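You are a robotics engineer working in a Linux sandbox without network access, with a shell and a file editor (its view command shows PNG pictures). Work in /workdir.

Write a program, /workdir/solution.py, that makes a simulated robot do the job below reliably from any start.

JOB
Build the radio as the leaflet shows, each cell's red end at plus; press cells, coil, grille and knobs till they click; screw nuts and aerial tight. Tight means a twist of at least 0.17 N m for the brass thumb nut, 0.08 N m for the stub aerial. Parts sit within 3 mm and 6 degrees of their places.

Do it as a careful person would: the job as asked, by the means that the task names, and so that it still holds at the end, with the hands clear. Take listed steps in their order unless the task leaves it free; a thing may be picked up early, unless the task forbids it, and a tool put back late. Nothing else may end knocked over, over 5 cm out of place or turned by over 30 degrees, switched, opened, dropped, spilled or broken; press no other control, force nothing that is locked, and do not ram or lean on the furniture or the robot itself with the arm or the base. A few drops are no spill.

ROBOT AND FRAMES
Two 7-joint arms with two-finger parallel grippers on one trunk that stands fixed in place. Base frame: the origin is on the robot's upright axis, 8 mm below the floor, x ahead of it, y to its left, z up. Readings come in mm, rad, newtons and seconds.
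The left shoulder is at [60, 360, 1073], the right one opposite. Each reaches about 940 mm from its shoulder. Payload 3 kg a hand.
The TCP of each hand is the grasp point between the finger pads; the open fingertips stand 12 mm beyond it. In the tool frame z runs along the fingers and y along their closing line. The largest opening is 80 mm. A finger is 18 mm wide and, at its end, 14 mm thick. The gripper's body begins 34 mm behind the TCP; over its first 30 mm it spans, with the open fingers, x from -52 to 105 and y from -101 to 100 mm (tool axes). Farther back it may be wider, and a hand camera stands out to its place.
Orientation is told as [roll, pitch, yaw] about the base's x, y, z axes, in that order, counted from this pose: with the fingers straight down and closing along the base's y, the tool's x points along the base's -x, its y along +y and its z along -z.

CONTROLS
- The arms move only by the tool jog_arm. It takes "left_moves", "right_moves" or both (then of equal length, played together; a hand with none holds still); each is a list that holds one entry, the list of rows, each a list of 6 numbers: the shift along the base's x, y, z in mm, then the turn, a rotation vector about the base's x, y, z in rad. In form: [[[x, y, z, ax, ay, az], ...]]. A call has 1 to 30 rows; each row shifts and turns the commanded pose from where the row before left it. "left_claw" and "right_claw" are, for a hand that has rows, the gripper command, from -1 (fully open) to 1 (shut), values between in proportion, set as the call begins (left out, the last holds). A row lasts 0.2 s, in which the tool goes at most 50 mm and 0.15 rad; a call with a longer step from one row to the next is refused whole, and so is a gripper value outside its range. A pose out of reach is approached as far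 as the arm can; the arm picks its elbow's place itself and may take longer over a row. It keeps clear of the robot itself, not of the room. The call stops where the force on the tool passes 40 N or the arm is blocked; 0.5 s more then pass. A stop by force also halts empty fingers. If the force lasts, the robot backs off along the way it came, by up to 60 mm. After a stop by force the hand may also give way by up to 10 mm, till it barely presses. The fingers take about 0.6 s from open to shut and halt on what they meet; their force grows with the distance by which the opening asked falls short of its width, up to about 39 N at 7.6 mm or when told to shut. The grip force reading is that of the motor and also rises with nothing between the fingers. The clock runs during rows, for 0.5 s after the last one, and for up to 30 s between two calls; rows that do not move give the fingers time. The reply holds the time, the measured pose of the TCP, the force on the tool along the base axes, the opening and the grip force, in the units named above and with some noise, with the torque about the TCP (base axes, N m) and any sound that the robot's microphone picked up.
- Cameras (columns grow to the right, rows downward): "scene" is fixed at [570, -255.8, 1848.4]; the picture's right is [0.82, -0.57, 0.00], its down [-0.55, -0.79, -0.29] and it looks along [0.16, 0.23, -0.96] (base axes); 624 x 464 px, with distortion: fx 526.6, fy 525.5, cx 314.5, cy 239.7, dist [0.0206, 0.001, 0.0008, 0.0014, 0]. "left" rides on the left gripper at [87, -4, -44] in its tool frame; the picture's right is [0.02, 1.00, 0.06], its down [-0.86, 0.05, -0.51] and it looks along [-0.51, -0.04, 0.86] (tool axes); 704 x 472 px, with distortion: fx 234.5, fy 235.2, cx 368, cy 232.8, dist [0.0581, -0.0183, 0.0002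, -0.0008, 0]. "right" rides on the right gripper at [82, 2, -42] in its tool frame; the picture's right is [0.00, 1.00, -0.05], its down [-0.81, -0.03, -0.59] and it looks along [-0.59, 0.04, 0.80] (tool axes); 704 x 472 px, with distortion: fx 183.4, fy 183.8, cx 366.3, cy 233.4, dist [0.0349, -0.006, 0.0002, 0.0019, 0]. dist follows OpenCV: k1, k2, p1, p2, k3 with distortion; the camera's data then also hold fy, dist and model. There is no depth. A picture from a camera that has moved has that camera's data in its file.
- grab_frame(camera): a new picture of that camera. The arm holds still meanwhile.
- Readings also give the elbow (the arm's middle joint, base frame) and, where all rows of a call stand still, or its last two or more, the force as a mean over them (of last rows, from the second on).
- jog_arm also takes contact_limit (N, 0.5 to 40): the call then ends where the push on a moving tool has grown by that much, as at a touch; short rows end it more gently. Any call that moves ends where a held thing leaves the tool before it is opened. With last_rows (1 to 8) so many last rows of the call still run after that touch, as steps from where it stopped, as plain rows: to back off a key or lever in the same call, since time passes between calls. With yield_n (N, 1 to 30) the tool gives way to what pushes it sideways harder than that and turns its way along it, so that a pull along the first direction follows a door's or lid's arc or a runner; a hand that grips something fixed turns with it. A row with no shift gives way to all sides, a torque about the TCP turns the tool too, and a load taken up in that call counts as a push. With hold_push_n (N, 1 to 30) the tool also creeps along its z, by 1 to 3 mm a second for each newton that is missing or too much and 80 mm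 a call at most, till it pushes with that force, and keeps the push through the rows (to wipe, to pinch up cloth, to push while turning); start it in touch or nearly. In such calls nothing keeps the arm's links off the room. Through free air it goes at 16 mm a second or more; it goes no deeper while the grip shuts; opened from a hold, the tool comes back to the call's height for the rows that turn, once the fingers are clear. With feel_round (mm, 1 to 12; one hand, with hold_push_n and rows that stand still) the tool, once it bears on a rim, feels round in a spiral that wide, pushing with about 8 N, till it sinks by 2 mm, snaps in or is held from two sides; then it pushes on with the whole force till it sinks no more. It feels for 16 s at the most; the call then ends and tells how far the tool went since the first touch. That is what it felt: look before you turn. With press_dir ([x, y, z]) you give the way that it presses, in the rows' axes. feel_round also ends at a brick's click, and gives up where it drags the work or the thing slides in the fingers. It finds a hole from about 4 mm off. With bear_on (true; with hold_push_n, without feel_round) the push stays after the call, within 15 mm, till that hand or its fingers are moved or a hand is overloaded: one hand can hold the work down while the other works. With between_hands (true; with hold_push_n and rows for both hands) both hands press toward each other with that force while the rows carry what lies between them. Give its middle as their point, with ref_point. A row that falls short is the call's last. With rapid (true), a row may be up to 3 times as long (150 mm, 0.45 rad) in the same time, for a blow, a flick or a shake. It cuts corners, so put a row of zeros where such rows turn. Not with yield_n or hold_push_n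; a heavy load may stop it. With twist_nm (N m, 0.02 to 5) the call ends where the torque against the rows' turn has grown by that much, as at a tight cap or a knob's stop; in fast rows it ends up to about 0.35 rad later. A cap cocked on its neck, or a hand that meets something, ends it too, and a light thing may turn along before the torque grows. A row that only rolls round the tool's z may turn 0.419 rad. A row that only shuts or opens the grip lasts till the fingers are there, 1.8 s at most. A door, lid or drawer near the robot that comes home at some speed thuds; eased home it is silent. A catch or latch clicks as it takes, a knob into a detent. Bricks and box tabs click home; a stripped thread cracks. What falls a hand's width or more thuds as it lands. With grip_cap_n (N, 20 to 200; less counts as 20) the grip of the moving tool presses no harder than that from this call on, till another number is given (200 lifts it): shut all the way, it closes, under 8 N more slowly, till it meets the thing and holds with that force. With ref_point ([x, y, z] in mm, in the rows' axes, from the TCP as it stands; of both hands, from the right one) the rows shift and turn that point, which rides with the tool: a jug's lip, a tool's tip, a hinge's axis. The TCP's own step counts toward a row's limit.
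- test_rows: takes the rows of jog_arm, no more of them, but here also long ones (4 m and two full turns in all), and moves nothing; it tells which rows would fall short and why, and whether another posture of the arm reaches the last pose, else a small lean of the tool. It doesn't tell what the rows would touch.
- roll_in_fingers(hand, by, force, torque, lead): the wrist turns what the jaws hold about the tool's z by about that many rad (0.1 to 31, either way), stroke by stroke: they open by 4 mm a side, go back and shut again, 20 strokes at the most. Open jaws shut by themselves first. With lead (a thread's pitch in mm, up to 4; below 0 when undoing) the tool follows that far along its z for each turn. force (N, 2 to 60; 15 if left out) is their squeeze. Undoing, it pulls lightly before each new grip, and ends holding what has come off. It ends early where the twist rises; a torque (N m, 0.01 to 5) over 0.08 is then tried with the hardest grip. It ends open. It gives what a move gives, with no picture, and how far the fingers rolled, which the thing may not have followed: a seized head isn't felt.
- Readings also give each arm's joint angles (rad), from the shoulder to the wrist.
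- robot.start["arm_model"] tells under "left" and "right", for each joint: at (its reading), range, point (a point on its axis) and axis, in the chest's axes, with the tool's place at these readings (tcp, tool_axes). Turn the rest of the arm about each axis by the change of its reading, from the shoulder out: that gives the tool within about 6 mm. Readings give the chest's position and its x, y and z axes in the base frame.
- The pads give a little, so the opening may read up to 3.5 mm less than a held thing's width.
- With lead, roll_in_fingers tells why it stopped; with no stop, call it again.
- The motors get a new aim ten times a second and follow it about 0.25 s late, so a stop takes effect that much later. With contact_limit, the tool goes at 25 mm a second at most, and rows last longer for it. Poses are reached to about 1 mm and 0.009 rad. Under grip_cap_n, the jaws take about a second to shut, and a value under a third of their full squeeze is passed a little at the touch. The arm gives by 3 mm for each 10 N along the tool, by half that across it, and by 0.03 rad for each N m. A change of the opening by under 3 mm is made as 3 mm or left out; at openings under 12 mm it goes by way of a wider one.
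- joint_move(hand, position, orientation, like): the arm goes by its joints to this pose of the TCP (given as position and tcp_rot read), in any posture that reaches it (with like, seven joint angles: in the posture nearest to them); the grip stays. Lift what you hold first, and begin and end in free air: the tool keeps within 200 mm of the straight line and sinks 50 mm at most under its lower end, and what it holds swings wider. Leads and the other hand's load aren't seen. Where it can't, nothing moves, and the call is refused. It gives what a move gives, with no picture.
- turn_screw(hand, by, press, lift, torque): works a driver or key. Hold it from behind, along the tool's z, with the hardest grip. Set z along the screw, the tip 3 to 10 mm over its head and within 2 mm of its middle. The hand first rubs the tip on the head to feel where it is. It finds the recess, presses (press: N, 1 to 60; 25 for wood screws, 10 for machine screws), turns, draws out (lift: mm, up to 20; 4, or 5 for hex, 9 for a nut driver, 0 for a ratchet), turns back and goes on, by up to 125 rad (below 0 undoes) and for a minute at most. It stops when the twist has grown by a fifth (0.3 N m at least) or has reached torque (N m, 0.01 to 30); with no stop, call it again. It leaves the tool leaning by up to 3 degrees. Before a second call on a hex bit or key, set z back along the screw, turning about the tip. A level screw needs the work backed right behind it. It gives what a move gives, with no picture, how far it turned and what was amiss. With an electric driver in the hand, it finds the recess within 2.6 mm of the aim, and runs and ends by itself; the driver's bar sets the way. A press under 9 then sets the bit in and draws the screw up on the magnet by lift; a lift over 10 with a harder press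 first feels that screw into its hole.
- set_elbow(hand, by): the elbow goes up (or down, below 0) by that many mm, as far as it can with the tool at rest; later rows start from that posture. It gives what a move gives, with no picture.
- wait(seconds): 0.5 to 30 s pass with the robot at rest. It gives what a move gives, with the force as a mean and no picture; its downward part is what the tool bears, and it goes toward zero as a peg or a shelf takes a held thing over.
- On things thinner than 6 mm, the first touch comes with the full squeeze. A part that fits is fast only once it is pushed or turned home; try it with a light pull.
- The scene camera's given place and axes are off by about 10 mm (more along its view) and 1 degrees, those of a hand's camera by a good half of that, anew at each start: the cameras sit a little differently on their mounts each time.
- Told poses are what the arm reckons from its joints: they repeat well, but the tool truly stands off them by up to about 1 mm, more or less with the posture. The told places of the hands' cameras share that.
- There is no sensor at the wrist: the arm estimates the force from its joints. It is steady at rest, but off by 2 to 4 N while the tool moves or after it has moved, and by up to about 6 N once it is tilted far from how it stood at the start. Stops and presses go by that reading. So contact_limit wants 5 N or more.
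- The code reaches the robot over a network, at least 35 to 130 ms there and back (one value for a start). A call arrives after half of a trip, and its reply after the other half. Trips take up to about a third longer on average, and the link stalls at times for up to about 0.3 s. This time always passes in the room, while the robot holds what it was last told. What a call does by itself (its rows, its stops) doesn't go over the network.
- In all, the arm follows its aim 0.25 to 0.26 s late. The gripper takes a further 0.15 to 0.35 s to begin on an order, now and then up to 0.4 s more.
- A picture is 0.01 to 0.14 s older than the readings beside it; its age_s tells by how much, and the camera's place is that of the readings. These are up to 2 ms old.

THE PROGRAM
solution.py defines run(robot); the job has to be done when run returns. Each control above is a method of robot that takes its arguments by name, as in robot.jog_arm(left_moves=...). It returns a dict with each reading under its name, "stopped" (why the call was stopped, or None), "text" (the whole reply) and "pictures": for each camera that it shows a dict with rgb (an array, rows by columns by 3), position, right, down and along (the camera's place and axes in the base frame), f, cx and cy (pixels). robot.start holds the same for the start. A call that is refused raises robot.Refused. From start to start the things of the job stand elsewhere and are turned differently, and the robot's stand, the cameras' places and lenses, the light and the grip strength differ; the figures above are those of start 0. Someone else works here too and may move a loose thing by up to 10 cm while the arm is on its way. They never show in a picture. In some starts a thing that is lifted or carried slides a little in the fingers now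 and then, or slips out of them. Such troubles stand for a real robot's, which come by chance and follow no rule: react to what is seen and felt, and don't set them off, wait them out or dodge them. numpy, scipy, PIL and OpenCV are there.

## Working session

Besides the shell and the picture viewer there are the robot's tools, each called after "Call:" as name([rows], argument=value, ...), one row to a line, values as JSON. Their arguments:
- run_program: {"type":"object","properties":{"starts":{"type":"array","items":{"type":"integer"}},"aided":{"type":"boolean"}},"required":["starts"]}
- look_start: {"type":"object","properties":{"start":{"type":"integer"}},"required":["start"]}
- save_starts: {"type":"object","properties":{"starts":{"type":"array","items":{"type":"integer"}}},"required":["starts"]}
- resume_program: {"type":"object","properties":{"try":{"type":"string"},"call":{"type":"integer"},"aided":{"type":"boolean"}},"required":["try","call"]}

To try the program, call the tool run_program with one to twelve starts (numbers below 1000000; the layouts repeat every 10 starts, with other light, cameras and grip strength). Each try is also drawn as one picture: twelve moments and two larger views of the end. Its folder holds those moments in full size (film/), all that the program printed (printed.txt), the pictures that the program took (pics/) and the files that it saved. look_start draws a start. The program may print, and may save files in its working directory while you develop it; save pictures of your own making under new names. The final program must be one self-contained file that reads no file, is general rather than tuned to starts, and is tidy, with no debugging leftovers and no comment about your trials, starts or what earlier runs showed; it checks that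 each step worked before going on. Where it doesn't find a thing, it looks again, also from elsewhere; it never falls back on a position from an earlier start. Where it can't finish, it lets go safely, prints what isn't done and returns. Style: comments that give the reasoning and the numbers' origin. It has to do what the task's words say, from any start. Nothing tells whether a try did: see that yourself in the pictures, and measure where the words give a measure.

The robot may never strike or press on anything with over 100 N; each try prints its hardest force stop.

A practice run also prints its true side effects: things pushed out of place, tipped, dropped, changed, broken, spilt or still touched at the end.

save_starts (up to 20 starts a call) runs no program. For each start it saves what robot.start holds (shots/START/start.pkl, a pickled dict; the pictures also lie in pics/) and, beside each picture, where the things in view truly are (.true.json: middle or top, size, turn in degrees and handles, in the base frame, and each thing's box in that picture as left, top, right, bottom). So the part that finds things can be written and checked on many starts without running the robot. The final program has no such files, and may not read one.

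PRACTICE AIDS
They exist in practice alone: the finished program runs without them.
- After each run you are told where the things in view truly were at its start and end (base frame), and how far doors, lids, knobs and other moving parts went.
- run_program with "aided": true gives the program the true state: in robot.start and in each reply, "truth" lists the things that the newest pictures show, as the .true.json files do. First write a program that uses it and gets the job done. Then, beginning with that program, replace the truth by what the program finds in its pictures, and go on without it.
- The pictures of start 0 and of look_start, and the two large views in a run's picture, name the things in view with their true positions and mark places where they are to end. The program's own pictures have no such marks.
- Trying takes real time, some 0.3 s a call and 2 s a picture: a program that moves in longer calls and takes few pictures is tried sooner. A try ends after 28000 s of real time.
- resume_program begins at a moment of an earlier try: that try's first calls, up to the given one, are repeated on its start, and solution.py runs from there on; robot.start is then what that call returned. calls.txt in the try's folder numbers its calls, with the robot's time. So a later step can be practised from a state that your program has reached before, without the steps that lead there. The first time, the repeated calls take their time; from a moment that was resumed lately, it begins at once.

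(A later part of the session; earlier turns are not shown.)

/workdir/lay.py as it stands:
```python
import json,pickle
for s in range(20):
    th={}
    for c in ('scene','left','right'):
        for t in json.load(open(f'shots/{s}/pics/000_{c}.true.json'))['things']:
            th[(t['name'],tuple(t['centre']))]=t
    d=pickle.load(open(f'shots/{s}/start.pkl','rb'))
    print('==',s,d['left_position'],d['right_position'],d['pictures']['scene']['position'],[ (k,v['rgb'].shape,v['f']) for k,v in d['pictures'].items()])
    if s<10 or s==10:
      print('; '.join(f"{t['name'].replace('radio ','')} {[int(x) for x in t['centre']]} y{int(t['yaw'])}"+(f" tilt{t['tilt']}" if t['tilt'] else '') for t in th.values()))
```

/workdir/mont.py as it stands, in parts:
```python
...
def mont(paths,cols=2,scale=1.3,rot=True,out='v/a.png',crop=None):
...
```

```bash
cd /workdir && cat src/p1_geom.py src/p2_models.py
```

```text
import functools
import itertools
import re

import cv2
import numpy as np
from scipy.spatial.transform import Rotation

# ---------------------------------------------------------------- frames
# Lengths are in mm, angles in rad, forces in N. A pose is a 4 x 4 matrix.

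UP = np.array([0.0, 0.0, 1.0])


def frame(xyz=(0, 0, 0), turn=(0, 0, 0)):
    """The pose at xyz, turned by a rotation vector."""
    pose = np.eye(4)
    pose[:3, :3] = cv2.Rodrigues(np.array(turn, float))[0]
    pose[:3, 3] = xyz
    return pose


def flat(x, y, z, yaw=0.0):
    """A level pose."""
    return frame((x, y, z), (0, 0, yaw))


def inv(pose):
    back = np.eye(4)
    back[:3, :3] = pose[:3, :3].T
    back[:3, 3] = -pose[:3, :3].T @ pose[:3, 3]
    return back


def apply(pose, points):
    return np.asarray(points, float) @ pose[:3, :3].T + pose[:3, 3]


def raised(pose, height):
    return frame((0, 0, height)) @ pose


def yaw_of(pose):
    return float(np.arctan2(pose[1, 0], pose[0, 0]))


def turn_between(start, end):
    """The rotation vector, in base axes, that takes one pose's axes to the other's."""
    return Rotation.from_matrix(end[:3, :3] @ start[:3, :3].T).as_rotvec()


def wrap(angle, period=2 * np.pi):
    return (angle + period / 2) % period - period / 2


def length(vectors):
    return np.linalg.norm(vectors, axis=-1)


def unit(vectors):
    return vectors / (length(vectors)[..., None] + 1e-12)


def spaced(low, high, step):
    """Middles of equal pieces, each about a step long."""
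    count = max(1, int(round((high - low) / step)))
    return low + (np.arange(count) + 0.5) * (high - low) / count


# ---------------------------------------------------------------- solids


class Solid:
    """A box, or a round body about its z, with its foot on z = 0 of its own frame.

    size is the half width along x and y; a round body's size is its radius at foot and top.
    paint names the colour of side and top. edges tells which edges show well in pictures:
    t the top ones, s the upright ones or a round body's outline, f those at the foot, and
    n only the near half of the top (a hole, whose far wall blurs its rim).
    """

    def __init__(self, pose, size, height, is_round, paint, edges):
        self.pose, self.back = pose, inv(pose)
        self.size, self.height = np.array(size, float), float(height)
        self.is_round, self.edges = is_round, edges
        self.paint = paint if isinstance(paint, tuple) else (paint, paint)
        self.middle = apply(pose, (0, 0, height / 2))
        self.radius = np.hypot(max(size) if is_round else np.hypot(*size), height / 2)

    def rim(self, level, step):
        """Points round the foot (level 0) or top (level 1), with their outward directions."""
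        if self.is_round:
            radius = self.size[0] + level * (self.size[1] - self.size[0])
            angles = spaced(0, 2 * np.pi, min(0.6, step / radius))
            outward = np.c_[np.cos(angles), np.sin(angles), 0 * angles]
            return outward * radius + UP * level * self.height, outward
        points, outward = [], []
        for axis, sign in itertools.product((0, 1), (-1, 1)):
            # Blur rounds off the corners, so the last 0.8 mm of an edge is left out.
            reach = max(self.size[1 - axis] - 0.8, 0.01)
            along = spaced(-reach, reach, step)
            normal = np.eye(3)[axis] * sign
            points.append(normal * self.size[axis] + np.outer(along, np.eye(3)[1 - axis]))
            outward.append(np.tile(normal, (len(along), 1)))
        return np.vstack(points) + UP * level * self.height, np.vstack(outward)

    def edge_points(self, eye, step):
        """Points on the edges as seen from eye, and the edges' directions there."""
        eye = apply(self.back, eye)
        points, ways = [np.zeros((0, 3))], [np.zeros((0, 3))]
        for code, level in (("t", 1), ("f", 0), ("n", 1)):
            if code in self.edges:
                rim, outward = self.rim(level, step)
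                keep = np.sum((eye - rim) * outward, 1) > (-5 if code == "n" else -np.inf)
                points.append(rim[keep])
                ways.append(np.cross(UP, outward[keep]))
        if "s" in self.edges:
            levels = spaced(0.08, 0.92, step / self.height)[:, None]
            for foot, top in self.upright_edges(eye):
                points.append(foot + levels * (top - foot))
                ways.append(np.tile(unit(top - foot), (len(levels), 1)))
        return apply(self.pose, np.vstack(points)), np.vstack(ways) @ self.pose[:3, :3].T

    def upright_edges(self, eye):
        lift = UP * self.height
        if not self.is_round:
            feet = [np.r_[self.size * signs, 0] for signs in itertools.product((-1, 1), repeat=2)]
            return [(foot, foot + lift) for foot in feet]
        # The outline of a cone runs where the view grazes it.
        widening = (self.size[1] - self.size[0]) / self.height
        graze = (self.size[0] + widening * eye[2]) / (np.hypot(eye[0], eye[1]) + 1e-9)
        if abs(graze) >= 1:
            return []
        angles = np.arctan2(eye[1], eye[0]) + np.arccos(graze) * np.array([-1, 1])
        outward = np.c_[np.cos(angles), np.sin(angles), 0 * angles]
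        return [(way * self.size[0], way * self.size[1] + lift) for way in outward]

    def face_points(self, step):
        """Points spread over the faces, and for each whether it lies on the top."""
        wide = (max(self.size),) * 2 if self.is_round else self.size
        grid = np.array([(x, y, 0) for x in spaced(-wide[0], wide[0], step)
                         for y in spaced(-wide[1], wide[1], step)])
        foot, top = grid, grid + UP * self.height
        if self.is_round:
            foot, top = foot[length(grid) < self.size[0]], top[length(grid) < self.size[1]]
        sides = [self.rim(level, step)[0] for level in spaced(0, 1, step / max(self.height, 1))]
        points = np.vstack([top, foot] + sides) if self.height > 0.5 else top
        return apply(self.pose, points), np.arange(len(points)) < len(top)

    def blocks(self, eye, points, margin=-0.2):
        """Whether the solid, grown by margin, stands between eye and each point."""
        start = apply(self.back, eye) - UP * self.height / 2
        way = (points - eye) @ self.pose[:3, :3] + 1e-9
        half = np.r_[self.size, self.height / 2] + margin
        if self.is_round:
            half[:2] = self.size.min() + margin
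        if half.min() <= 0:
            return np.zeros(len(points), bool)
        first, second = (-half - start) / way, (half - start) / way
        enter, leave = np.minimum(first, second), np.maximum(first, second)
        if self.is_round:
            square = np.sum(way[:, :2] ** 2, 1)
            nearest = -(way[:, :2] @ start[:2]) / square
            room = nearest ** 2 - (start[:2] @ start[:2] - half[0] ** 2) / square
            chord = np.where(room > 0, np.sqrt(np.abs(room)), -1.0)
            enter[:, :2], leave[:, :2] = (nearest - chord)[:, None], (nearest + chord)[:, None]
        return np.maximum(enter.max(1), 0) < np.minimum(leave.min(1), 1)

    def distance(self, points):
        """How far each point lies outside the solid (below 0: inside)."""
        local = apply(self.back, points)
        upward = np.abs(local[:, 2] - self.height / 2) - self.height / 2
        if self.is_round:
            beyond = np.c_[length(local[:, :2]) - self.size.max(), upward]
        else:
            beyond = np.c_[np.abs(local[:, :2]) - self.size, upward]
        return length(np.maximum(beyond, 0)) + np.minimum(beyond.max(1), 0)


def box(x, y, wide, deep, foot, top, paint=None, edges=""):
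    return Solid(frame((x, y, foot)), (wide / 2, deep / 2), top - foot, False, paint, edges)


def disc(x, y, diameter, foot, top, paint=None, edges=""):
    """An upright round body; with two diameters (foot, top) it is a cone."""
    radii = np.ones(2) * diameter / 2
    return Solid(frame((x, y, foot)), radii, top - foot, True, paint, edges)


def rod(start, end, diameter, paint=None, edges=""):
    """A round body that lies along the x axis."""
    pose = frame((start, 0, 0), (0, np.pi / 2, 0))
    return Solid(pose, (diameter / 2,) * 2, end - start, True, paint, edges)


def hidden(solids, eye, points, margin=-0.2):
    """Whether any of the solids hides each point from eye."""
    covered = np.zeros(len(points), bool)
    sight = unit(points - eye)
    for solid in solids:
        toward = solid.middle - eye
        passing = toward @ toward - (sight @ toward) ** 2
        near = np.flatnonzero(~covered & (passing < (solid.radius + abs(margin) * 2) ** 2))
        if len(near):
            covered[near] = solid.blocks(eye, points[near], margin)
    return covered


# ---------------------------------------------------------------- the parts
# Shapes were measured from close pictures, to about 0.2 mm. Each part's frame has its origin
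# in the middle of its underside (cell and coil: on the axis). The shells' x runs along the
# long side from the speaker to the choke, their y toward the coil.

POSTS = ((-102, -52), (102, 52))
SHAFTS = {"blue board": (12, -36), "green board": (78, -36)}
PEG_SPAN = {"blue board": 17, "green board": 22}
CELL_ROWS = (43, 8)
CELL_X, COIL_AT, SPEAKER_AT, CHOKE_AT, AERIAL_AT = 20, (-62, 50), (-62, 0), (90, 12), (-100, 50)
FLOOR, RIM, FACE = 4.0, 15.0, 28.4  # back shell's floor and rim; front shell's face over its edge


def back_shell():
    solids = [box(0, 0, 240, 140, 0, FLOOR, "brown")]
    solids += [box(0, y, 240, 3.6, FLOOR, RIM, "brown", "t") for y in (-68.2, 68.2)]
    solids += [box(x, 0, 3.6, 133, FLOOR, RIM, "brown", "t") for x in (-118.2, 118.2)]
    for post in POSTS:
        solids += [disc(*post, 12, FLOOR, 41, "brown", "s"), disc(*post, 5.8, 41, 57, None, "s")]
    for name, (x, y) in SHAFTS.items():
        solids += [box(x, y, 51.8, 35.8, FLOOR, 7, (None, name.replace("board", "pad")), "t")]
        solids += [disc(x + side * PEG_SPAN[name], y + 12, 4, 7, 15, None, "s") for side in (-1, 1)]
    corners = list(itertools.product((-1, 1), repeat=2))
    for y in CELL_ROWS:
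        solids += [box(CELL_X, y, 29, 13, FLOOR, FLOOR + 0.3, None, "t")]  # the minus and plus label
        solids += [box(CELL_X + side * 34.4, y, 2.2, 10, FLOOR, 23.7, None, "t") for side in (-1, 1)]
        solids += [box(CELL_X + a * 19.5, y + b * 10.9, 6, 3, FLOOR, 20, None, "t") for a, b in corners]
    x, y = COIL_AT
    solids += [box(x + side * 27.9, y, 2.2, 10, FLOOR, 22.2, None, "t") for side in (-1, 1)]
    solids += [box(x + a * 15.6, y + b * 9.9, 6, 3, FLOOR, 19, None, "t") for a, b in corners]
    solids += [disc(*SPEAKER_AT, 35.5, FLOOR, 16.3, None, "s"), disc(*SPEAKER_AT, 29.7, 16.3, 16.4, None, "t")]
    solids += [box(*CHOKE_AT, 35.3, 31.2, FLOOR, 10.7, None, "t"), box(*CHOKE_AT, 30.2, 26.1, 10.7, 10.8, None, "t")]
    return solids


def front_shell():
    solids = [box(0, 0, 240, 140, 0, FACE, "cream", "tsf"), box(20, 20, 90, 20, FACE, 43.5, ("brown", None), "tsf")]
    holes = [(*SPEAKER_AT, 46.7)] + [(*at, 7.3) for at in POSTS] + [(*at, 9.3) for at in SHAFTS.values()]
    solids += [disc(x, y, width, FACE, FACE + 0.1, "hole", "n") for x, y, width in holes]
    return solids + [disc(*AERIAL_AT, 18.2, FACE, 29.4, None, "t"), disc(*AERIAL_AT, 5, 29.4, 38, None, "s")]


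def board(name):
    colour, cap = ("blue", "yellow") if name == "blue board" else ("green", "copper")
    return [box(0, 0, 56, 40, 0, 1.6, colour, "t"), box(0, 0, 17.8, 17.8, 1.6, 21.2, "steel", "ts"),
            disc(0, 0, 8.5, 21.2, 24), disc(0, 0, 6, 24, 50, "steel", "s"),
            disc(20, -11, 8, 1.6, 9, cap, "ts"), box(-19.5, -12.3, 10.5, 7, 1.6, 4.3, "black", "t")] + [
                disc(side * PEG_SPAN[name], 12, 5.1, 1.6, 1.7, None, "n") for side in (-1, 1)]


MODELS = {
    "back": back_shell(),
    "front": front_shell(),
    "coil": [rod(-19, 19, 15.5, "copper", "s"), rod(-26, -19, 10, "black", "sf"), rod(19, 26, 10, "black", "st")],
    "cell": [rod(-31.9, 21.5, 17.9, "purple", "sf"), rod(21.5, 31.2, 17.7, "red", "stf")],
    "choke": [box(0, 0, 27.5, 23.5, 0, 22.8, "black", "tsf"), box(0, 0, 17, 23, 22.8, 25.8, "orange", "t")],
    "speaker": [disc(0, 0, 27, 0, 19.4, "black", "sf"), disc(0, 0, 56, 19.4, 28.7, "steel", "tsf"),
                disc(0, 0, 50.4, 28.7, 28.8, "black", "t")],
    "blue board": board("blue board"),
    "green board": board("green board"),
    "nut": [disc(0, 0, 14, 0, 4), disc(0, 0, 24.6, 4, 14.6, "brass", "tsf"), disc(0, 0, 6.3, 14.6, 14.7, "black", "t")],
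    "grille": [disc(0, 0, 45, 0, 5.6), disc(0, 0, 55.4, 5.6, 14.4, "black", "tsf")],
    "red knob": [disc(0, 0, (24.5, 20.4), 0, 17.6, "red", "tsf")],
    "white knob": [disc(0, 0, (32.4, 28.2), 0, 17.6, "white", "tsf")],
    "aerial": [disc(0, 0, 22.8, 0, 15.3, None, "tsf"), disc(0, 0, (22, 13), 15.3, 18.5),
               disc(0, 0, 11.3, 18.5, 63, "black", "sf"), disc(0, 0, 12.6, 63, 69, "black", "ts")],
}


def gripper(opening):
    """The hand in the tool frame."""
    solids = [box(0, 0, 44, 202, -100, -34), box(-37, 0, 30, 32, -64, -34)]
    for side in (-1, 1):
        solids += [box(0, side * (opening / 2 + 7), 18, 14, -8, 12),
                   box(0, side * (opening / 2 + 16), 21, 22, -34, -8)]
    return solids
```

```bash
cd /workdir && cat src/p3_vision.py src/p4_motion.py
```

```text
# ---------------------------------------------------------------- pictures


def edge_floor(brightness):
    """The change per pixel that an edge must pass: the grain plus the streaks of the bench."""
    return 2 + 0.03 * brightness


class View:
    """A picture of a hand's camera, with the places of camera and tool."""

    def __init__(self, picture, hand, tool, opening, mounts):
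        self.hand, self.tool, self.opening, self.mounts = hand, tool, opening, mounts
        self.told = frame(picture["position"])
        axes = np.array([picture["right"], picture["down"], picture["along"]], float)
        self.told[:3, :3] = Rotation.from_matrix(axes.T).as_matrix()
        self.focal = np.array([picture["f"], picture.get("fy", picture["f"])])
        self.centre = np.array([picture["cx"], picture["cy"]])
        self.dist = np.array(picture.get("dist", np.zeros(5)), float)
        self.image = cv2.GaussianBlur(picture["rgb"].astype(np.float32), (0, 0), 0.6)
        self.shape = np.array(self.image.shape[1::-1])
        self.hand_solids = gripper(opening)
        self.others = []  # (solids, pose) of the things known to stand in the picture

    @property
    def camera(self):
        return self.told @ self.mounts[self.hand]

    def pixels(self, points):
        """Where points, given in the camera's axes, show."""
        depth = np.maximum(points[..., 2], 1.0)
        x, y = np.clip(points[..., 0] / depth, -2.6, 2.6), np.clip(points[..., 1] / depth, -1.9, 1.9)
        k1, k2, p1, p2, k3 = self.dist
        r = x * x + y * y
        stretch = 1 + r * (k1 + r * (k2 + r * k3))
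        bent = np.stack([x * stretch + 2 * p1 * x * y + p2 * (r + 2 * x * x),
                         y * stretch + 2 * p2 * x * y + p1 * (r + 2 * y * y)], -1)
        return bent * self.focal + self.centre

    def project(self, points):
        return self.pixels(apply(inv(self.camera), points))

    def on_level(self, pixels, height):
        """Where the rays through these pixels meet a level plane."""
        matrix = np.array([[self.focal[0], 0, self.centre[0]], [0, self.focal[1], self.centre[1]], [0, 0, 1]])
        ideal = cv2.undistortPoints(np.array(pixels, float).reshape(-1, 1, 2), matrix, self.dist)[:, 0]
        rays = np.c_[ideal, np.ones(len(ideal))] @ self.camera[:3, :3].T
        eye = self.camera[:3, 3]
        return eye + rays * ((height - eye[2]) / np.minimum(rays[:, 2], -1e-3))[:, None]

    def sees(self, points, but=None):
        """Whether points are in the picture and hidden neither by the hand nor by other things."""
        local = apply(inv(self.camera), points)
        pixels = self.pixels(local)
        # The lens formula folds back beyond about 60 degrees off the axis (tangent 1.7).
        seen = (length(local[:, :2]) < 1.7 * local[:, 2]) & np.all((pixels > 6) & (pixels < self.shape - 7), 1)
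        # Margins: the hand's outline is rough; an edge close to another thing's is unsafe.
        for solids, pose, margin in [(self.hand_solids, self.tool, 1.5)] + [
                (solids, pose, 0.5) for key, solids, pose in self.others if key != but]:
            back = inv(pose)
            seen[seen] = ~hidden(solids, apply(back, self.camera[:3, 3]), apply(back, points[seen]), margin)
        return seen

    def edge_maps(self):
        """For 8 directions, how clearly an edge runs across it within a pixel of each place."""
        smooth = cv2.GaussianBlur(self.image, (0, 0), 0.6)
        dx, dy = (cv2.Sobel(smooth, cv2.CV_32F, *order) / 8 for order in ((1, 0), (0, 1)))
        xx, xy, yy = (np.einsum("ijk,ijk->ij", a, b) for a, b in ((dx, dx), (dx, dy), (dy, dy)))
        total = xx + yy + edge_floor(length(cv2.blur(smooth, (7, 7)))) ** 2
        maps = []
        for angle in np.arange(8) * np.pi / 8:
            c, s = float(np.cos(angle)), float(np.sin(angle))
            clear = ((c * c * xx + 2 * c * s * xy + s * s * yy) / total) ** 2
            maps.append(cv2.GaussianBlur((255 * clear).astype(np.uint8), (0, 0), 0.8))
        return np.array(maps)

    def sample(self, pixels, image=None):
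        image = self.image if image is None else image
        count = pixels.size // 2
        # OpenCV takes at most 32767 points in a row, so they are laid out in a block.
        block = np.resize(pixels.astype(np.float32), (count // 1024 + 1, 1024, 2))
        values = cv2.remap(image, block, None, cv2.INTER_LINEAR, borderMode=cv2.BORDER_REPLICATE)
        return values.reshape((-1,) + image.shape[2:])[:count].reshape(pixels.shape[:-1] + image.shape[2:])


# ---------------------------------------------------------------- fitting models to edges


class Outline:
    """The edges of a model that one view should show, and the edges found near them."""

    def __init__(self, view, solids, pose, key=None):
        self.view = view
        eye = apply(inv(pose), view.camera[:3, 3])
        step = max(1.2, 2.5 * length(eye) / view.focal[0])  # a point every 2.5 pixels
        parts = [solid.edge_points(eye, step) for solid in solids if solid.edges]
        self.points, self.ways = (np.vstack(column) for column in zip(*parts))
        self.owner = np.concatenate([[i] * len(part[0]) for i, part in enumerate(parts)])
        keep = ~hidden(solids, eye, self.points)
        keep[keep] = view.sees(apply(pose, self.points[keep]), key)
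        # An edge that is seen end on has no direction in the picture.
        keep &= np.abs(np.sum(unit(self.points - eye) * self.ways, 1)) < 0.95
        self.points, self.ways, self.owner = self.points[keep], self.ways[keep], self.owner[keep]

    def pixels(self, in_camera):
        return self.view.pixels(apply(in_camera, self.points))

    def lay(self, in_camera):
        self.start = self.pixels(in_camera)
        self.along = unit(self.view.pixels(apply(in_camera, self.points + 0.1 * self.ways)) - self.start)
        self.across = self.along[:, ::-1] * (1, -1)

    def profile(self, in_camera, reach):
        """Samples the change of colour across each edge, reach pixels to both sides."""
        self.lay(in_camera)
        offsets = np.arange(-np.ceil(reach) - 1, np.ceil(reach) + 1.1, 0.5)
        line = self.start[:, None] + offsets[:, None] * self.across[:, None]
        colour = sum(self.view.sample(line + shift * self.along[:, None]) for shift in (-1.2, 0, 1.2)) / 3
        change = colour[:, 2:] - colour[:, :-2]
        self.offsets, self.change = offsets[1:-1], length(change)
        self.floor = edge_floor(length(colour.mean(1)))[:, None]

    def match(self, in_camera, reach):
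        """Picks for each point the best edge near it."""
        self.profile(in_camera, reach)
        before, here, after = self.change[:, :-2], self.change[:, 1:-1], self.change[:, 2:]
        offsets = self.offsets[1:-1] + 0.25 * (after - before) / np.maximum(2 * here - before - after, 1e-6)
        strength = np.where((here >= before) & (here > after), here ** 2 / (here ** 2 + self.floor ** 2), 0)
        merit = strength * np.sqrt(here) * np.exp(-0.5 * np.clip(offsets / (0.6 * reach), -9, 9) ** 2)
        best = (np.arange(len(merit)), merit.argmax(1))
        self.weight = strength[best]
        self.miss = np.where(self.weight > 0, offsets[best], 0)

    def shifts(self, in_camera):
        return np.sum((self.pixels(in_camera) - self.start) * self.across, 1)


def seek_edges(outlines, placer, ranges, values):
    """Tries a grid of values, each within its range, for the best agreement of edges.

    Over so short a way the pixels move about in proportion to the values.
    """
    values, free = np.array(values, float), np.flatnonzero(ranges)
    nudged = [placer(values + np.eye(len(values))[i] * ranges[i] * 0.01) for i in free]
    slopes = []
    for index, (outline, pose) in enumerate(zip(outlines, placer(values))):
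        outline.lay(pose)
        slopes.append(np.array([(outline.pixels(poses[index]) - outline.start) * 100 for poses in nudged]))
    # Grid steps of about 2 pixels, as wide as an edge shows in the maps.
    travel = np.sqrt(np.mean(np.sum(np.concatenate(slopes, 1) ** 2, 2), 1))
    counts = np.ceil(travel / 2)
    while np.prod(2 * counts + 1) > 60000:
        counts = np.ceil(counts * 0.9 - 0.5)
    grid = np.stack(np.meshgrid(*[np.linspace(-1, 1, int(2 * n + 1)) for n in counts]), -1).reshape(-1, len(free))
    score = np.zeros(len(grid))
    stride = 1 + sum(len(outline.points) for outline in outlines) // 350
    for outline, slope in zip(outlines, slopes):
        maps, (wide, high) = outline.view.edge_maps, outline.view.shape
        way = np.round(np.arctan2(outline.across[:, 1], outline.across[:, 0]) * 8 / np.pi).astype(int) % 8
        for i in range(0, len(way), stride):
            x, y = (outline.start[i] + 0.5 + grid @ slope[:, i]).astype(int).T
            score += maps[way[i]][np.clip(y, 0, high - 1), np.clip(x, 0, wide - 1)]
    values[free] += grid[score.argmax()] * np.array(ranges)[free]
    return values


def fit_edges(outlines, placer, spreads, values, reaches):
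    """Moves values until the outlines lie on the pictures' edges.

    placer(values) gives the model's pose in each outline's camera; spreads tell how far each
    value may plausibly be from 0. Returns the values and the share of the edges found there.
    """
    spreads, values = np.array(spreads, float), np.array(values, float)
    for reach in reaches:
        for outline, pose in zip(outlines, placer(values)):
            outline.match(pose, reach)
        slopes = np.array([np.concatenate([outline.shifts(pose) for outline, pose in
                                           zip(outlines, placer(values + nudge))]) * 1e3
                           for nudge in np.diag(spreads * 1e-3)]).T
        miss = np.concatenate([outline.miss for outline in outlines])
        weight = np.concatenate([outline.weight for outline in outlines])
        step = np.zeros(len(values))
        for width in (0.6 * reach, 0.4 * reach, 0.3 * reach, 0.3 * reach):
            trust = weight / (1 + ((miss - slopes @ step) / width) ** 2)
            step = np.linalg.solve(slopes.T @ (slopes * trust[:, None]) + np.eye(len(values)),
                                   slopes.T @ (trust * miss) - values / spreads)
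        values = values + step * spreads
    support = weight * (np.abs(miss - slopes @ step) < 1.0)
    return values, float(support.sum() / (len(support) + 3))


# ---------------------------------------------------------------- arms

SIDE = {"left": 1, "right": -1}
SHOULDER = {hand: np.array([60.0, 360.0 * side, 1073.0]) for hand, side in SIDE.items()}
FINGERS_DOWN = np.diag([-1.0, 1.0, -1.0, 1.0])
# From the arm model: the wrist lies 207 mm behind the TCP and 88 mm aside, and at most 719 mm
# from the shoulder. Exact work stays further inside, since a straight arm feels forces badly.
WRIST_BACK, WRIST_ASIDE = 207.0, 88.0
FULL_STRETCH, EASY_STRETCH = 715.0, 704.0
# The last joint runs from -3.65 to 2.08 rad; 0.2 rad is kept in hand at both ends.
TWIST_MIDDLE, TWIST_RANGE = -0.785, 2.66
STILL = [0.0] * 6


def tool_pose(xyz, heading, lean=0.0):
    """The hand with its camera looking toward heading and the fingers leaning that way."""
    return flat(*xyz, heading) @ frame(turn=(0, -lean, 0)) @ FINGERS_DOWN


def heading_of(tool):
    return float(np.arctan2(-tool[0, 1], tool[1, 1]))


def bearing(hand, point):
    return float(np.arctan2(point[1] - SHOULDER[hand][1], point[0] - SHOULDER[hand][0]))


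def twist_of(hand, tool):
    """About what the last joint reads at this pose, counted from the middle of its range."""
    return wrap(SIDE[hand] * (heading_of(tool) - bearing(hand, tool[:3, 3])) - TWIST_MIDDLE)


def wrist_of(hand, tool):
    axis = tool[:3, 2]
    joint = tool[:3, 3] - WRIST_BACK * axis
    outward = joint - SHOULDER[hand]
    return joint - WRIST_ASIDE * unit(outward - axis * (outward @ axis))


def stretch_of(hand, tool):
    return length(wrist_of(hand, tool) - SHOULDER[hand])


def in_reach(hand, tool, stretch=EASY_STRETCH):
    return 330 < stretch_of(hand, tool) < stretch and abs(twist_of(hand, tool)) < TWIST_RANGE


def path_between(hand, start, end, step, swing=0.14):
    """Poses along a straight line, with the hand turning the way its last joint allows."""
    before, after = heading_of(start), heading_of(end)
    turn = (SIDE[hand] * (twist_of(hand, end) - twist_of(hand, start))
            + bearing(hand, end[:3, 3]) - bearing(hand, start[:3, 3]))
    if abs(wrap(after - before)) < 0.3:
        turn = wrap(after - before)
    lean = turn_between(flat(0, 0, 0, -before) @ start, flat(0, 0, 0, -after) @ end)
    shift = end[:3, 3] - start[:3, 3]
    count = int(np.ceil(max(length(shift) / step, (abs(turn) + length(lean)) / swing, 1e-6)))
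    poses = []
    for share in np.arange(1, count + 1) / count:
        pose = flat(0, 0, 0, before + share * turn) @ frame(turn=share * lean) @ flat(0, 0, 0, -before) @ start
        pose[:3, 3] = start[:3, 3] + share * shift
        poses.append(pose)
    return poses


class Arms:
    """Both arms with their cameras. Rows count from the commanded pose, so that is kept."""

    def __init__(self, robot):
        self.robot = robot
        self.state = robot.start
        self.aim = {hand: self.pose(hand) for hand in SIDE}
        self.mounts = {hand: np.eye(4) for hand in SIDE}  # true camera in the told camera's axes
        self.heard = ""

    def pose(self, hand):
        pose = frame(self.state[hand + "_position"])
        pose[:3, :3] = Rotation.from_euler("xyz", self.state[hand + "_tcp_rot"]).as_matrix()
        return pose @ FINGERS_DOWN

    def opening(self, hand):
        return self.state[hand + "_opening"]

    def force(self, hand):
        return np.array(self.state[hand + "_wrist_force"])

    def call(self, control, **arguments):
        reply = getattr(self.robot, control)(**arguments)
        if "left_position" in reply:
            self.state = reply
        self.heard += reply["text"]
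        return reply

    def jog(self, hand, poses, **options):
        """Runs the hand through these poses, a row each. Returns why it stopped, or None."""
        for first in range(0, len(poses), 30):
            rows, last = [], self.aim[hand]
            for pose in poses[first:first + 30]:
                rows.append([float(value) for value in np.r_[pose[:3, 3] - last[:3, 3], turn_between(last, pose)]])
                last = pose
            reply = self.call("jog_arm", **{hand + "_moves": [rows]}, **options)
            stop = reply["stopped"] or ("out of reach" if "out of reach" in reply["text"] else None)
            self.aim[hand] = self.pose(hand) if stop or "hold_push_n" in options else last
            if stop:
                return stop
        return None

    def move(self, hand, *goals, step=45.0, **options):
        poses, last = [], self.aim[hand]
        for goal in goals:
            poses += path_between(hand, last, goal, step)
            last = goal
        return self.jog(hand, poses, **options)

    def settle(self, hand, goal, within=0.35):
        """Brings the measured pose close to goal; the joints move in steps of up to 1 mm."""
        for _ in range(5):
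            now = self.pose(hand)
            miss, turn = goal[:3, 3] - now[:3, 3], turn_between(now, goal)
            if length(miss[:2]) < within and abs(miss[2]) < 1.0 and length(turn) < 0.012:
                break
            aim = frame(turn=0.5 * turn) @ self.aim[hand]
            aim[:3, 3] = self.aim[hand][:3, 3] + 0.8 * miss
            if self.jog(hand, path_between(hand, self.aim[hand], aim, 20) + [aim]):
                break

    def set_opening(self, hand, opening):
        """Opens or shuts the fingers; a row that does nothing else lasts till they are there."""
        self.jog(hand, [self.aim[hand]], **{hand + "_claw": float(np.clip(1 - opening / 40, -1, 1))})
        return self.opening(hand)

    def look(self, hand):
        # A picture is up to 0.14 s older than the readings, so the arm has to be at rest first.
        self.jog(hand, [self.aim[hand]])
        picture = self.call("grab_frame", camera=hand)["pictures"][hand]
        return View(picture, hand, self.pose(hand), self.opening(hand), self.mounts)
```

```bash
cd /workdir && cat devrun.py ex2.py eng.py mont.py lay2.py; ls runs; python3 lay.py | cut -c1-260
```

```text
# ---- dev only
import pickle, json
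NAME={'radio back shell':'back','red choke':'choke','round radio speaker':'speaker','blue radio board':'blue board','green radio board':'green board','radio front shell':'front','copper aerial coil':'coil','purple laptop cell':'cell','brass thumb nut':'nut','black speaker grille':'grille','red radio knob':'red knob','white radio knob':'white knob','stub aerial':'aerial'}
def truth_of(reply):
    out=[]; T=reply['truth']
    if isinstance(T,dict): T=T['things']
    for t in T:
        k=NAME.get(t['name'])
        if k: out.append((k,flat(*t['centre'][:2],t['foot_top_z'][0]+{'cell':8.5,'coil':7.5}.get(k,0),np.radians(t['yaw']))))
    return out
def brief(r,h,tag=''):
    print(tag,r['time'],r[h+'_position'],r[h+'_tcp_rot'],'F',r[h+'_wrist_force'],'T',r[h+'_ft_torque'],'op',r[h+'_opening'],r['stopped'],[l for l in r['text'].split('\n') if not re.match(r'(left_|right_|chest|left j|right j|time)',l)])
def pull_in(hand,pose,stretch=EASY_STRETCH):
    pose=pose.copy()
    while stretch_of(hand,pose)>=stretch: pose[:2,3]+=3*unit(SHOULDER[hand][:2]-pose[:2,3])
    return pose
def run(robot):
    A=Arms(robot); D=np.radians; T=truth_of(robot.start)
    park={h:tool_pose((450,470*SIDE[h],1020),0) for h in SIDE}
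    r=robot.grab_frame(camera='scene'); 
    S=None
    for h in SIDE: A.move(h,park[h])
    for h in SIDE:
        for x,y,z,l in ((570,280,1000,-.05),(770,270,980,0),(620,40,1000,-.05)):
            A.move(h,pull_in(h,tool_pose((x,y*SIDE[h],z),0,l))); A.look(h)
            T+=truth_of(A.state)
        S=[p for k,p in T if k=='back'][0]
        b=bearing(h,S[:3,3])
        for turn,lean,back,up in ((0,.5,60,110),(1.3,-.1,0,130),(-1.3,-.1,0,130),(-2.7,-.35,-10,130)):
            hd=b+SIDE[h]*turn
            A.move(h,pull_in(h,tool_pose(S[:3,3]+(-back*np.cos(hd),-back*np.sin(hd),up),hd,lean))); A.look(h)
        A.move(h,tool_pose(raised(A.aim[h],60)[:3,3],0),park[h])
    if abs(robot.start['left_position'][0]-555.6)<.2:
      for d in ((.2,0,0),(0,.2,0),(0,0,.2)):
        print(d,A.state['right_position'],[robot.jog_arm(right_moves=[[[*d,0,0,0]]])['right_position'] for i in range(12)])
import glob,json,os
_src=''.join(open(f).read() for f in sorted(glob.glob('/workdir/src/p[1-4]*.py')))
exec(compile(_src,'src','exec'))
import devlib
R0=np.diag([-1.,1,-1])
def told_mount(start,h):
    import pickle
    d=pickle.load(open(f'/workdir/shots/{start}/start.pkl','rb'))
    T=frame(d[h+'_position']);T[:3,:3]=Rotation.from_euler('xyz',d[h+'_tcp_rot']).as_matrix()@R0
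    return inv(T)@View(d['pictures'][h],h,T,80,{}).told
def loadview(path,start,mounts,opening=80):
    h=path[:-4].split('_')[-1]; p=devlib.loadpic(path)
    v=View(p,h,None,opening,mounts); v.tool=v.told@inv(told_mount(start,h)); v.name=path.split('/')[-1][:-4]; return v
def draw(v,items,scale=3,pad=25,rot=True):
    """items: list of (solids,pose); crop round them"""
    px=[Outline(v,s,p).pixels(inv(v.camera)@p) for s,p in items]; A=np.vstack(px)
    if not len(A): A=np.array([[300,200],[400,300.]])
    lo=np.maximum(A.min(0)-pad,0).astype(int);hi=np.minimum(A.max(0)+pad,v.shape).astype(int)
    im=np.clip(v.image[lo[1]:hi[1],lo[0]:hi[0],::-1]*1.25,0,255).astype(np.uint8)
    if scale>20: scale=scale/max(hi-lo)
    im=cv2.resize(im,None,fx=scale,fy=scale,interpolation=cv2.INTER_CUBIC)
    for q in np.vstack(px):
        c=((q-lo+.5)*scale-.5); cv2.circle(im,tuple((c*16).astype(int)),12,(0,255,255),-1,cv2.LINE_AA,4)
    return cv2.rotate(im,cv2.ROTATE_180) if rot else im
import cv2,numpy as np,sys,glob
def mont(paths,cols=2,scale=1.3,rot=True,out='v/a.png',crop=None):
    ims=[]
    for p in paths:
        im=cv2.imread(p) if isinstance(p,str) else p
        if rot: im=cv2.rotate(im,cv2.ROTATE_180)
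        if crop: im=im[crop[1]:crop[3],crop[0]:crop[2]]
        im=cv2.resize(im,None,fx=scale,fy=scale,interpolation=cv2.INTER_CUBIC)
        if isinstance(p,str): cv2.putText(im,p.split('/')[-1][:-4],(3,14),0,.5,(0,255,255),1)
        ims.append(im)
    H=max(i.shape[0] for i in ims);W=max(i.shape[1] for i in ims)
    ims=[cv2.copyMakeBorder(i,0,H-i.shape[0],0,W-i.shape[1],0) for i in ims]
    while len(ims)%cols: ims.append(np.zeros_like(ims[0]))
    cv2.imwrite(out,np.vstack([np.hstack(ims[i:i+cols]) for i in range(0,len(ims),cols)]))
import json,pickle,glob,collections
def things(s):
    th={}
    for c in ('scene','left','right'):
        for t in json.load(open(f'shots/{s}/pics/000_{c}.true.json'))['things']:
            th[(t['name'],tuple(t['centre']))]=t
    return th
if __name__=='__main__':
  S=sorted(int(p.split('/')[1]) for p in glob.glob('shots/*'))
  keys=collections.Counter()
  for s in S:
    a=things(s);b=things(s%10)
    for t in a.values():
        keys[(t['name'],tuple(t['size']),t['tilt'],tuple(sorted(set(t)-{'box','name','centre','size','yaw','tilt','foot_top_z'})))]+=1
    if s>=10: print(s,[(k,t['yaw']) for k,t in a.items() if k not in b or b[k]['yaw']!=t['yaw']])
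  for k,v in keys.items(): print(k,v)
002_start1
003_start10
004_start10
006_start10
007_start20020
008_start0
008_start1
008_start11
008_start17
008_start2
008_start3
008_start4
008_start5
008_start6
008_start7
008_start8
008_start9
== 0 [555.6, 269.7, 1034.7] [494.4, -193.2, 1033.7] [ 570.  -255.8 1848.4] [('scene', (464, 624, 3), 526.6), ('right', (472, 704, 3), 183.4), ('left', (472, 704, 3), 234.5)]
back shell [747, -40, 766] y-104; red choke [652, -223, 751] y122; round speaker [793, 118, 752] y-81; blue board [784, 282, 762] y-101; green board [846, 207, 762] y-83; front shell [901, -325, 759] y-118; copper aerial coil [645, 253, 745] y-68; purple lapto
== 1 [576.2, 345.8, 1034.1] [675.4, -109.4, 1077.6] [ 519.1 -140.3 1813. ] [('scene', (464, 624, 3), 522.2), ('right', (472, 704, 3), 221.1), ('left', (472, 704, 3), 187.3)]
back shell [792, 18, 761] y-107; red choke [742, -220, 746] y34; round speaker [802, 250, 747] y-89; blue board [743, 330, 757] y-69; green board [843, 332, 757] y-126; front shell [867, -260, 754] y-79; copper aerial coil [596, -109, 740] y83; purple laptop c
== 2 [534.0, 294.4, 995.8] [507.5, -190.7, 1017.7] [ 510.4 -253.5 1788. ] [('scene', (464, 624, 3), 523.1), ('right', (472, 704, 3), 232.4), ('left', (472, 704, 3), 205.0)]
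back shell [731, -1, 765] y-85; red choke [693, -159, 750] y-68; round speaker [779, 185, 751] y-90; blue board [754, 301, 761] y-78; green board [847, 336, 761] y-76; front shell [839, -281, 758] y-89; copper aerial coil [613, 127, 744] y-76; purple laptop ce
== 3 [519.8, 334.8, 1071.4] [604.5, -172.3, 1044.1] [ 452.7  190.  1751.2] [('scene', (464, 624, 3), 631.1), ('right', (472, 704, 3), 212.8), ('left', (472, 704, 3), 217.4)]
back shell [669, 46, 764] y-90; red choke [729, -127, 749] y85; round speaker [776, 247, 750] y-75; blue board [767, 341, 760] y-93; green board [890, 303, 760] y-67; front shell [846, -239, 757] y-82; copper aerial coil [684, 348, 743] y101; purple laptop cel
== 4 [584.5, 319.1, 996.5] [607.6, -173.8, 976.1] [ 450.  -257.2 2143.6] [('scene', (464, 624, 3), 643.8), ('right', (472, 704, 3), 207.9), ('left', (472, 704, 3), 215.2)]
back shell [771, -98, 761] y-83; red choke [617, -169, 747] y42; round speaker [807, 117, 748] y-90; blue board [903, 231, 758] y-74; green board [763, 229, 758] y-123; front shell [853, -377, 755] y-92; copper aerial coil [677, 230, 741] y-114; purple laptop 
== 5 [648.5, 219.6, 1008.2] [496.4, -253.4, 1052.0] [ 504.4 -204.9 1818.5] [('scene', (464, 624, 3), 630.0), ('right', (472, 704, 3), 250.8), ('left', (472, 704, 3), 246.6)]
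back shell [729, -70, 753] y-87; red choke [726, -253, 739] y141; round speaker [869, 49, 740] y-84; blue board [758, 221, 750] y-44; green board [841, 244, 750] y-95; front shell [922, -328, 747] y-80; copper aerial coil [607, -324, 733] y15; purple laptop ce
== 6 [591.9, 354.6, 1071.1] [606.7, -239.6, 999.7] [ 348.1  109.1 1795.3] [('scene', (464, 624, 3), 459.8), ('right', (472, 704, 3), 233.7), ('left', (472, 704, 3), 261.0)]
back shell [659, -7, 764] y-76; red choke [529, -186, 749] y-61; round speaker [752, 199, 750] y-90; blue board [915, 137, 760] y-99; green board [720, 322, 760] y-79; front shell [770, -268, 757] y-73; copper aerial coil [554, 246, 743] y76; purple laptop cel
== 7 [554.2, 102.6, 973.8] [538.4, -380.5, 1064.6] [ 601.   224.4 1775.6] [('scene', (464, 624, 3), 421.8), ('right', (472, 704, 3), 230.8), ('left', (472, 704, 3), 291.4)]
back shell [804, -55, 761] y-82; red choke [656, -88, 746] y-106; round speaker [742, 112, 747] y-69; blue board [776, 261, 757] y-68; green board [904, 241, 757] y-80; front shell [874, -351, 754] y-105; copper aerial coil [662, -188, 740] y177; purple laptop
== 8 [626.2, 305.3, 1041.2] [651.1, -203.3, 1019.4] [ 495.    97.2 1778. ] [('scene', (464, 624, 3), 465.2), ('right', (472, 704, 3), 213.1), ('left', (472, 704, 3), 225.5)]
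back shell [708, 21, 755] y-80; red choke [643, -170, 740] y-92; round speaker [763, 207, 741] y-92; blue board [880, 256, 751] y-93; green board [816, 330, 751] y-58; front shell [799, -242, 748] y-84; copper aerial coil [577, -125, 734] y-164; purple laptop 
== 9 [597.1, 251.3, 1008.0] [610.4, -213.5, 1051.0] [ 356.    20.3 2165.4] [('scene', (464, 624, 3), 643.8), ('right', (472, 704, 3), 206.5), ('left', (472, 704, 3), 238.3)]
back shell [725, 78, 765] y-102; red choke [602, -75, 750] y-79; round speaker [781, 242, 751] y-101; blue board [928, 292, 761] y63; green board [844, 351, 761] y87; front shell [857, -258, 758] y-109; copper aerial coil [605, 85, 744] y-84; purple laptop cel
== 10 [516.8, 258.2, 1045.8] [560.4, -211.2, 1075.7] [ 536.4  261.8 1798.7] [('scene', (464, 624, 3), 510.1), ('right', (472, 704, 3), 260.4), ('left', (472, 704, 3), 283.1)]
back shell [747, -40, 766] y-104; red choke [652, -223, 751] y122; round speaker [793, 118, 752] y-81; blue board [784, 282, 762] y-101; green board [846, 207, 762] y-83; front shell [901, -325, 759] y-118; copper aerial coil [645, 253, 745] y-68; purple lapto
== 11 [546.8, 328.5, 1051.8] [534.4, -138.7, 1003.0] [ 535.3  208.8 1794. ] [('scene', (464, 624, 3), 448.3), ('right', (472, 704, 3), 204.8), ('left', (472, 704, 3), 186.5)]
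== 12 [626.4, 255.8, 1001.6] [594.6, -243.6, 1053.7] [ 469.5   34.  1807.9] [('scene', (464, 624, 3), 499.1), ('right', (472, 704, 3), 230.0), ('left', (472, 704, 3), 228.1)]
== 13 [527.5, 343.2, 1020.4] [629.1, -160.6, 1008.4] [ 461.9  269.2 1731.8] [('scene', (464, 624, 3), 618.7), ('right', (472, 704, 3), 216.9), ('left', (472, 704, 3), 181.8)]
== 14 [584.9, 226.9, 1061.6] [646.4, -194.8, 972.3] [ 604.7  223.4 1747.5] [('scene', (464, 624, 3), 504.8), ('right', (472, 704, 3), 210.2), ('left', (472, 704, 3), 221.7)]
== 15 [621.4, 189.4, 1064.7] [486.5, -293.0, 969.1] [ 408.3 -323.1 1770.4] [('scene', (464, 624, 3), 562.0), ('right', (472, 704, 3), 254.8), ('left', (472, 704, 3), 268.8)]
== 16 [608.7, 255.8, 1075.9] [578.0, -247.6, 985.5] [ 376.3  867.  1053.1] [('scene', (464, 624, 3), 618.7), ('right', (472, 704, 3), 247.7), ('left', (472, 704, 3), 222.3)]
== 17 [640.2, 235.9, 976.6] [458.3, -279.9, 1046.0] [ 365.3 -115.8 1766. ] [('scene', (464, 624, 3), 529.9), ('right', (472, 704, 3), 172.7), ('left', (472, 704, 3), 233.0)]
== 18 [604.7, 246.2, 1036.5] [593.7, -279.1, 992.4] [ 468.3   66.6 1776.7] [('scene', (464, 624, 3), 474.7), ('right', (472, 704, 3), 281.1), ('left', (472, 704, 3), 211.2)]
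== 19 [637.3, 233.6, 1012.0] [563.6, -245.4, 1074.6] [ 535.7 -181.4 1829.9] [('scene', (464, 624, 3), 487.4), ('right', (472, 704, 3), 202.4), ('left', (472, 704, 3), 171.7)]
```

```bash
cd /workdir && cat runs/008_start0/calls.txt | cut -c1-200 | head -60; ls runs/008_start0/pics | head -40; cat geo1.py
```

```text
1 0.1 s grab_frame
2 1.9 s jog_arm
3 4.0 s jog_arm
4 6.5 s jog_arm
5 8.1 s jog_arm
6 8.3 s grab_frame
7 10.1 s jog_arm
8 10.9 s jog_arm
9 11.0 s grab_frame
10 13.0 s jog_arm
11 13.9 s jog_arm
12 14.0 s grab_frame
13 16.3 s jog_arm
14 17.1 s jog_arm
15 17.2 s grab_frame
16 20.7 s jog_arm
17 21.5 s jog_arm
18 21.6 s grab_frame
19 26.1 s jog_arm
20 26.9 s jog_arm
21 27.0 s grab_frame
22 30.2 s jog_arm
23 31.0 s jog_arm
24 31.1 s grab_frame
25 38.0 s jog_arm
26 41.3 s jog_arm
27 43.3 s jog_arm
28 44.1 s jog_arm
29 44.2 s grab_frame
30 46.6 s jog_arm
31 48.2 s jog_arm
32 48.4 s grab_frame
33 50.4 s jog_arm
34 51.2 s jog_arm
35 51.4 s grab_frame
36 53.6 s jog_arm
37 54.4 s jog_arm
38 54.6 s grab_frame
39 58.2 s jog_arm
40 59.1 s jog_arm
41 59.2 s grab_frame
42 63.6 s jog_arm
43 64.5 s jog_arm
44 64.6 s grab_frame
45 67.6 s jog_arm
46 68.5 s jog_arm
47 68.6 s grab_frame
48 76.0 s jog_arm
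49 78.0 s jog_arm
50 79.6 s jog_arm
51 80.4 s jog_arm
52 81.2 s jog_arm
53 82.1 s jog_arm
54 82.9 s jog_arm
55 83.7 s jog_arm
56 84.5 s jog_arm
57 85.4 s jog_arm
58 86.2 s jog_arm
59 87.0 s jog_arm
60 87.9 s jog_arm
000_left.json
000_left.png
000_right.json
000_right.png
000_scene.json
000_scene.png
001_scene.json
001_scene.png
007_left.json
007_left.png
010_left.json
010_left.png
014_left.json
014_left.png
017_left.json
017_left.png
021_left.json
021_left.png
025_left.json
025_left.png
028_left.json
028_left.png
036_right.json
036_right.png
039_right.json
039_right.png
043_right.json
043_right.png
047_right.json
047_right.png
051_right.json
051_right.png
055_right.json
055_right.png
058_right.json
058_right.png
from eng import *; from lay2 import things; from mont import mont
NAME={'radio back shell':'back','red choke':'choke','round radio speaker':'speaker','blue radio board':'blue board','green radio board':'green board','radio front shell':'front','copper aerial coil':'coil','purple laptop cell':'cell','brass thumb nut':'nut','black speaker grille':'grille','red radio knob':'red knob','white radio knob':'white knob','stub aerial':'aerial'}
def truth(s):
    out=[]
    for t in things(s).values():
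        k=NAME.get(t['name'])
        if k: out.append((k,flat(*t['centre'][:2],t['foot_top_z'][0]+{'cell':8.5,'coil':7.5}.get(k,0),np.radians(t['yaw']))))
    return out
if __name__=='__main__':
    mounts={'right':frame((-5.1,4.1,-1.2),(-.0053,-.0042,-.0046)),'left':np.eye(4)}
    V=[loadview(p,10,mounts) for p in sorted(glob.glob('runs/004_start10/pics/*.png'))[3:]]
    T=truth(10); S=T[0][1]
    VR=V[:5]
    x=np.zeros(10)
    def placer(x): return [inv(v.camera@frame(x[4:7],x[7:]))@S@flat(*x[:4]) for v in VR]
    for it in range(2):
        O=[Outline(v,MODELS['back'],S@flat(*x[:4])) for v in VR]
        x,sup=fit_edges(O,placer,[5,5,5,.05,5,5,5,.01,.01,.01],x,(4,3,2,2,1.5)); print(np.round(x,4),sup)
    mounts['right']=mounts['right']@frame(x[4:7],x[7:]); S=S@flat(*x[:4])
    mont([draw(v,[(MODELS['back'],S)],900,10) for v in (VR[1],VR[4])],2,1,rot=False)
```

```bash
cd /workdir && python3 -c "
import json
d=json.load(open('shots/0/pics/000_scene.true.json'))
print({k:v for k,v in d.items() if k!='things'})
for t in d['things']: print(t)
"; grep -c . runs/008_start*/calls.txt; tail -n 52 runs/008_start2/calls.txt | awk '{printf "%s:%s ", $1,$2}'
```

```text
{'time_s': 0.0}
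{'name': 'radio back shell', 'centre': [747.0, -40.0, 766.0], 'size': [240.0, 140.0, 57.0], 'yaw': -104.0, 'tilt': 0, 'foot_top_z': [737.0, 794.0], 'box': [278, 202, 382, 328]}
{'name': 'red choke', 'centre': [652.0, -223.0, 751.0], 'size': [28.0, 24.0, 27.0], 'yaw': 122.0, 'tilt': 0, 'foot_top_z': [737.0, 764.0], 'box': [335, 354, 351, 370]}
{'name': 'round radio speaker', 'centre': [793.0, 118.0, 752.0], 'size': [56.0, 56.0, 29.0], 'yaw': -81.0, 'tilt': 0, 'foot_top_z': [737.0, 766.0], 'box': [292, 179, 317, 205]}
{'name': 'blue radio board', 'centre': [784.0, 282.0, 762.0], 'size': [56.0, 40.0, 50.0], 'yaw': -101.0, 'tilt': 0, 'foot_top_z': [737.0, 787.0], 'box': [248, 131, 273, 158]}
{'name': 'green radio board', 'centre': [846.0, 207.0, 762.0], 'size': [56.0, 40.0, 50.0], 'yaw': -83.0, 'tilt': 0, 'foot_top_z': [737.0, 787.0], 'box': [288, 141, 316, 168]}
{'name': 'radio front shell', 'centre': [901.0, -325.0, 759.0], 'size': [240.0, 140.0, 44.0], 'yaw': -118.0, 'tilt': 0, 'foot_top_z': [737.0, 781.0], 'box': [426, 269, 524, 398]}
{'name': 'copper aerial coil', 'centre': [645.0, 253.0, 745.0], 'size': [52.0, 15.0, 15.0], 'yaw': -68.0, 'tilt': 0, 'foot_top_z': [737.0, 753.0], 'box': [205, 177, 227, 192]}
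{'name': 'purple laptop cell', 'centre': [600.0, 155.0, 746.0], 'size': [65.0, 17.0, 17.0], 'yaw': -112.0, 'tilt': 0, 'foot_top_z': [737.0, 755.0], 'box': [215, 215, 228, 244]}
{'name': 'purple laptop cell', 'centre': [675.0, 170.0, 746.0], 'size': [65.0, 17.0, 17.0], 'yaw': -102.0, 'tilt': 0, 'foot_top_z': [737.0, 755.0], 'box': [238, 191, 256, 220]}
{'name': 'brass thumb nut', 'centre': [629.0, -186.0, 745.0], 'size': [25.0, 25.0, 15.0], 'yaw': -92.0, 'tilt': 0, 'foot_top_z': [737.0, 752.0], 'box': [317, 347, 330, 359]}
{'name': 'brass thumb nut', 'centre': [594.0, -290.0, 745.0], 'size': [25.0, 25.0, 15.0], 'yaw': -104.0, 'tilt': 0, 'foot_top_z': [737.0, 752.0], 'box': [332, 402, 346, 415]}
{'name': 'black speaker grille', 'centre': [906.0, 108.0, 745.0], 'size': [56.0, 56.0, 16.0], 'yaw': -114.0, 'tilt': 0, 'foot_top_z': [737.0, 753.0], 'box': [336, 159, 361, 184]}
{'name': 'red radio knob', 'centre': [736.0, 136.0, 746.0], 'size': [24.0, 24.0, 18.0], 'yaw': -97.0, 'tilt': 0, 'foot_top_z': [737.0, 755.0], 'box': [273, 196, 284, 209]}
{'name': 'white radio knob', 'centre': [766.0, -273.0, 746.0], 'size': [32.0, 32.0, 18.0], 'yaw': -51.0, 'tilt': 0, 'foot_top_z': [737.0, 755.0], 'box': [394, 342, 411, 358]}
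{'name': 'stub aerial', 'centre': [658.0, -370.0, 772.0], 'size': [23.0, 23.0, 70.0], 'yaw': -116.0, 'tilt': 0, 'foot_top_z': [737.0, 807.0], 'box': [384, 418, 398, 431]}
runs/008_start0/calls.txt:85
runs/008_start1/calls.txt:47
runs/008_start11/calls.txt:47
runs/008_start17/calls.txt:47
runs/008_start2/calls.txt:49
runs/008_start3/calls.txt:49
runs/008_start4/calls.txt:47
runs/008_start5/calls.txt:49
runs/008_start6/calls.txt:49
runs/008_start7/calls.txt:47
runs/008_start8/calls.txt:49
runs/008_start9/calls.txt:48
1:0.1 2:2.4 3:5.2 4:7.1 5:8.7 6:8.8 7:11.1 8:12.7 9:12.8 10:14.8 11:15.6 12:15.7 13:17.9 14:18.7 15:18.7 16:22.1 17:22.9 18:23.0 19:27.5 20:28.3 21:28.4 22:31.4 23:32.2 24:32.5 25:39.2 26:42.4 27:44.9 28:45.7 29:45.8 30:47.5 31:48.4 32:48.4 33:50.5 34:51.3 35:51.3 36:53.7 37:54.5 38:54.6 39:58.0 40:58.8 41:58.9 42:63.3 43:64.1 44:64.2 45:67.2 46:68.0 47:68.0 48:75.4 49:78.0 
```

```bash
cd /workdir && python3 -c "
from mont import mont; import glob
P=sorted(glob.glob('runs/008_start6/pics/*.png'))[4:]
mont(P[:3]+P[7:10],3,0.95)
mont(P[3:7]+P[10:12],3,0.95,out='v/b.png')
"
```

```text
(no output)
```

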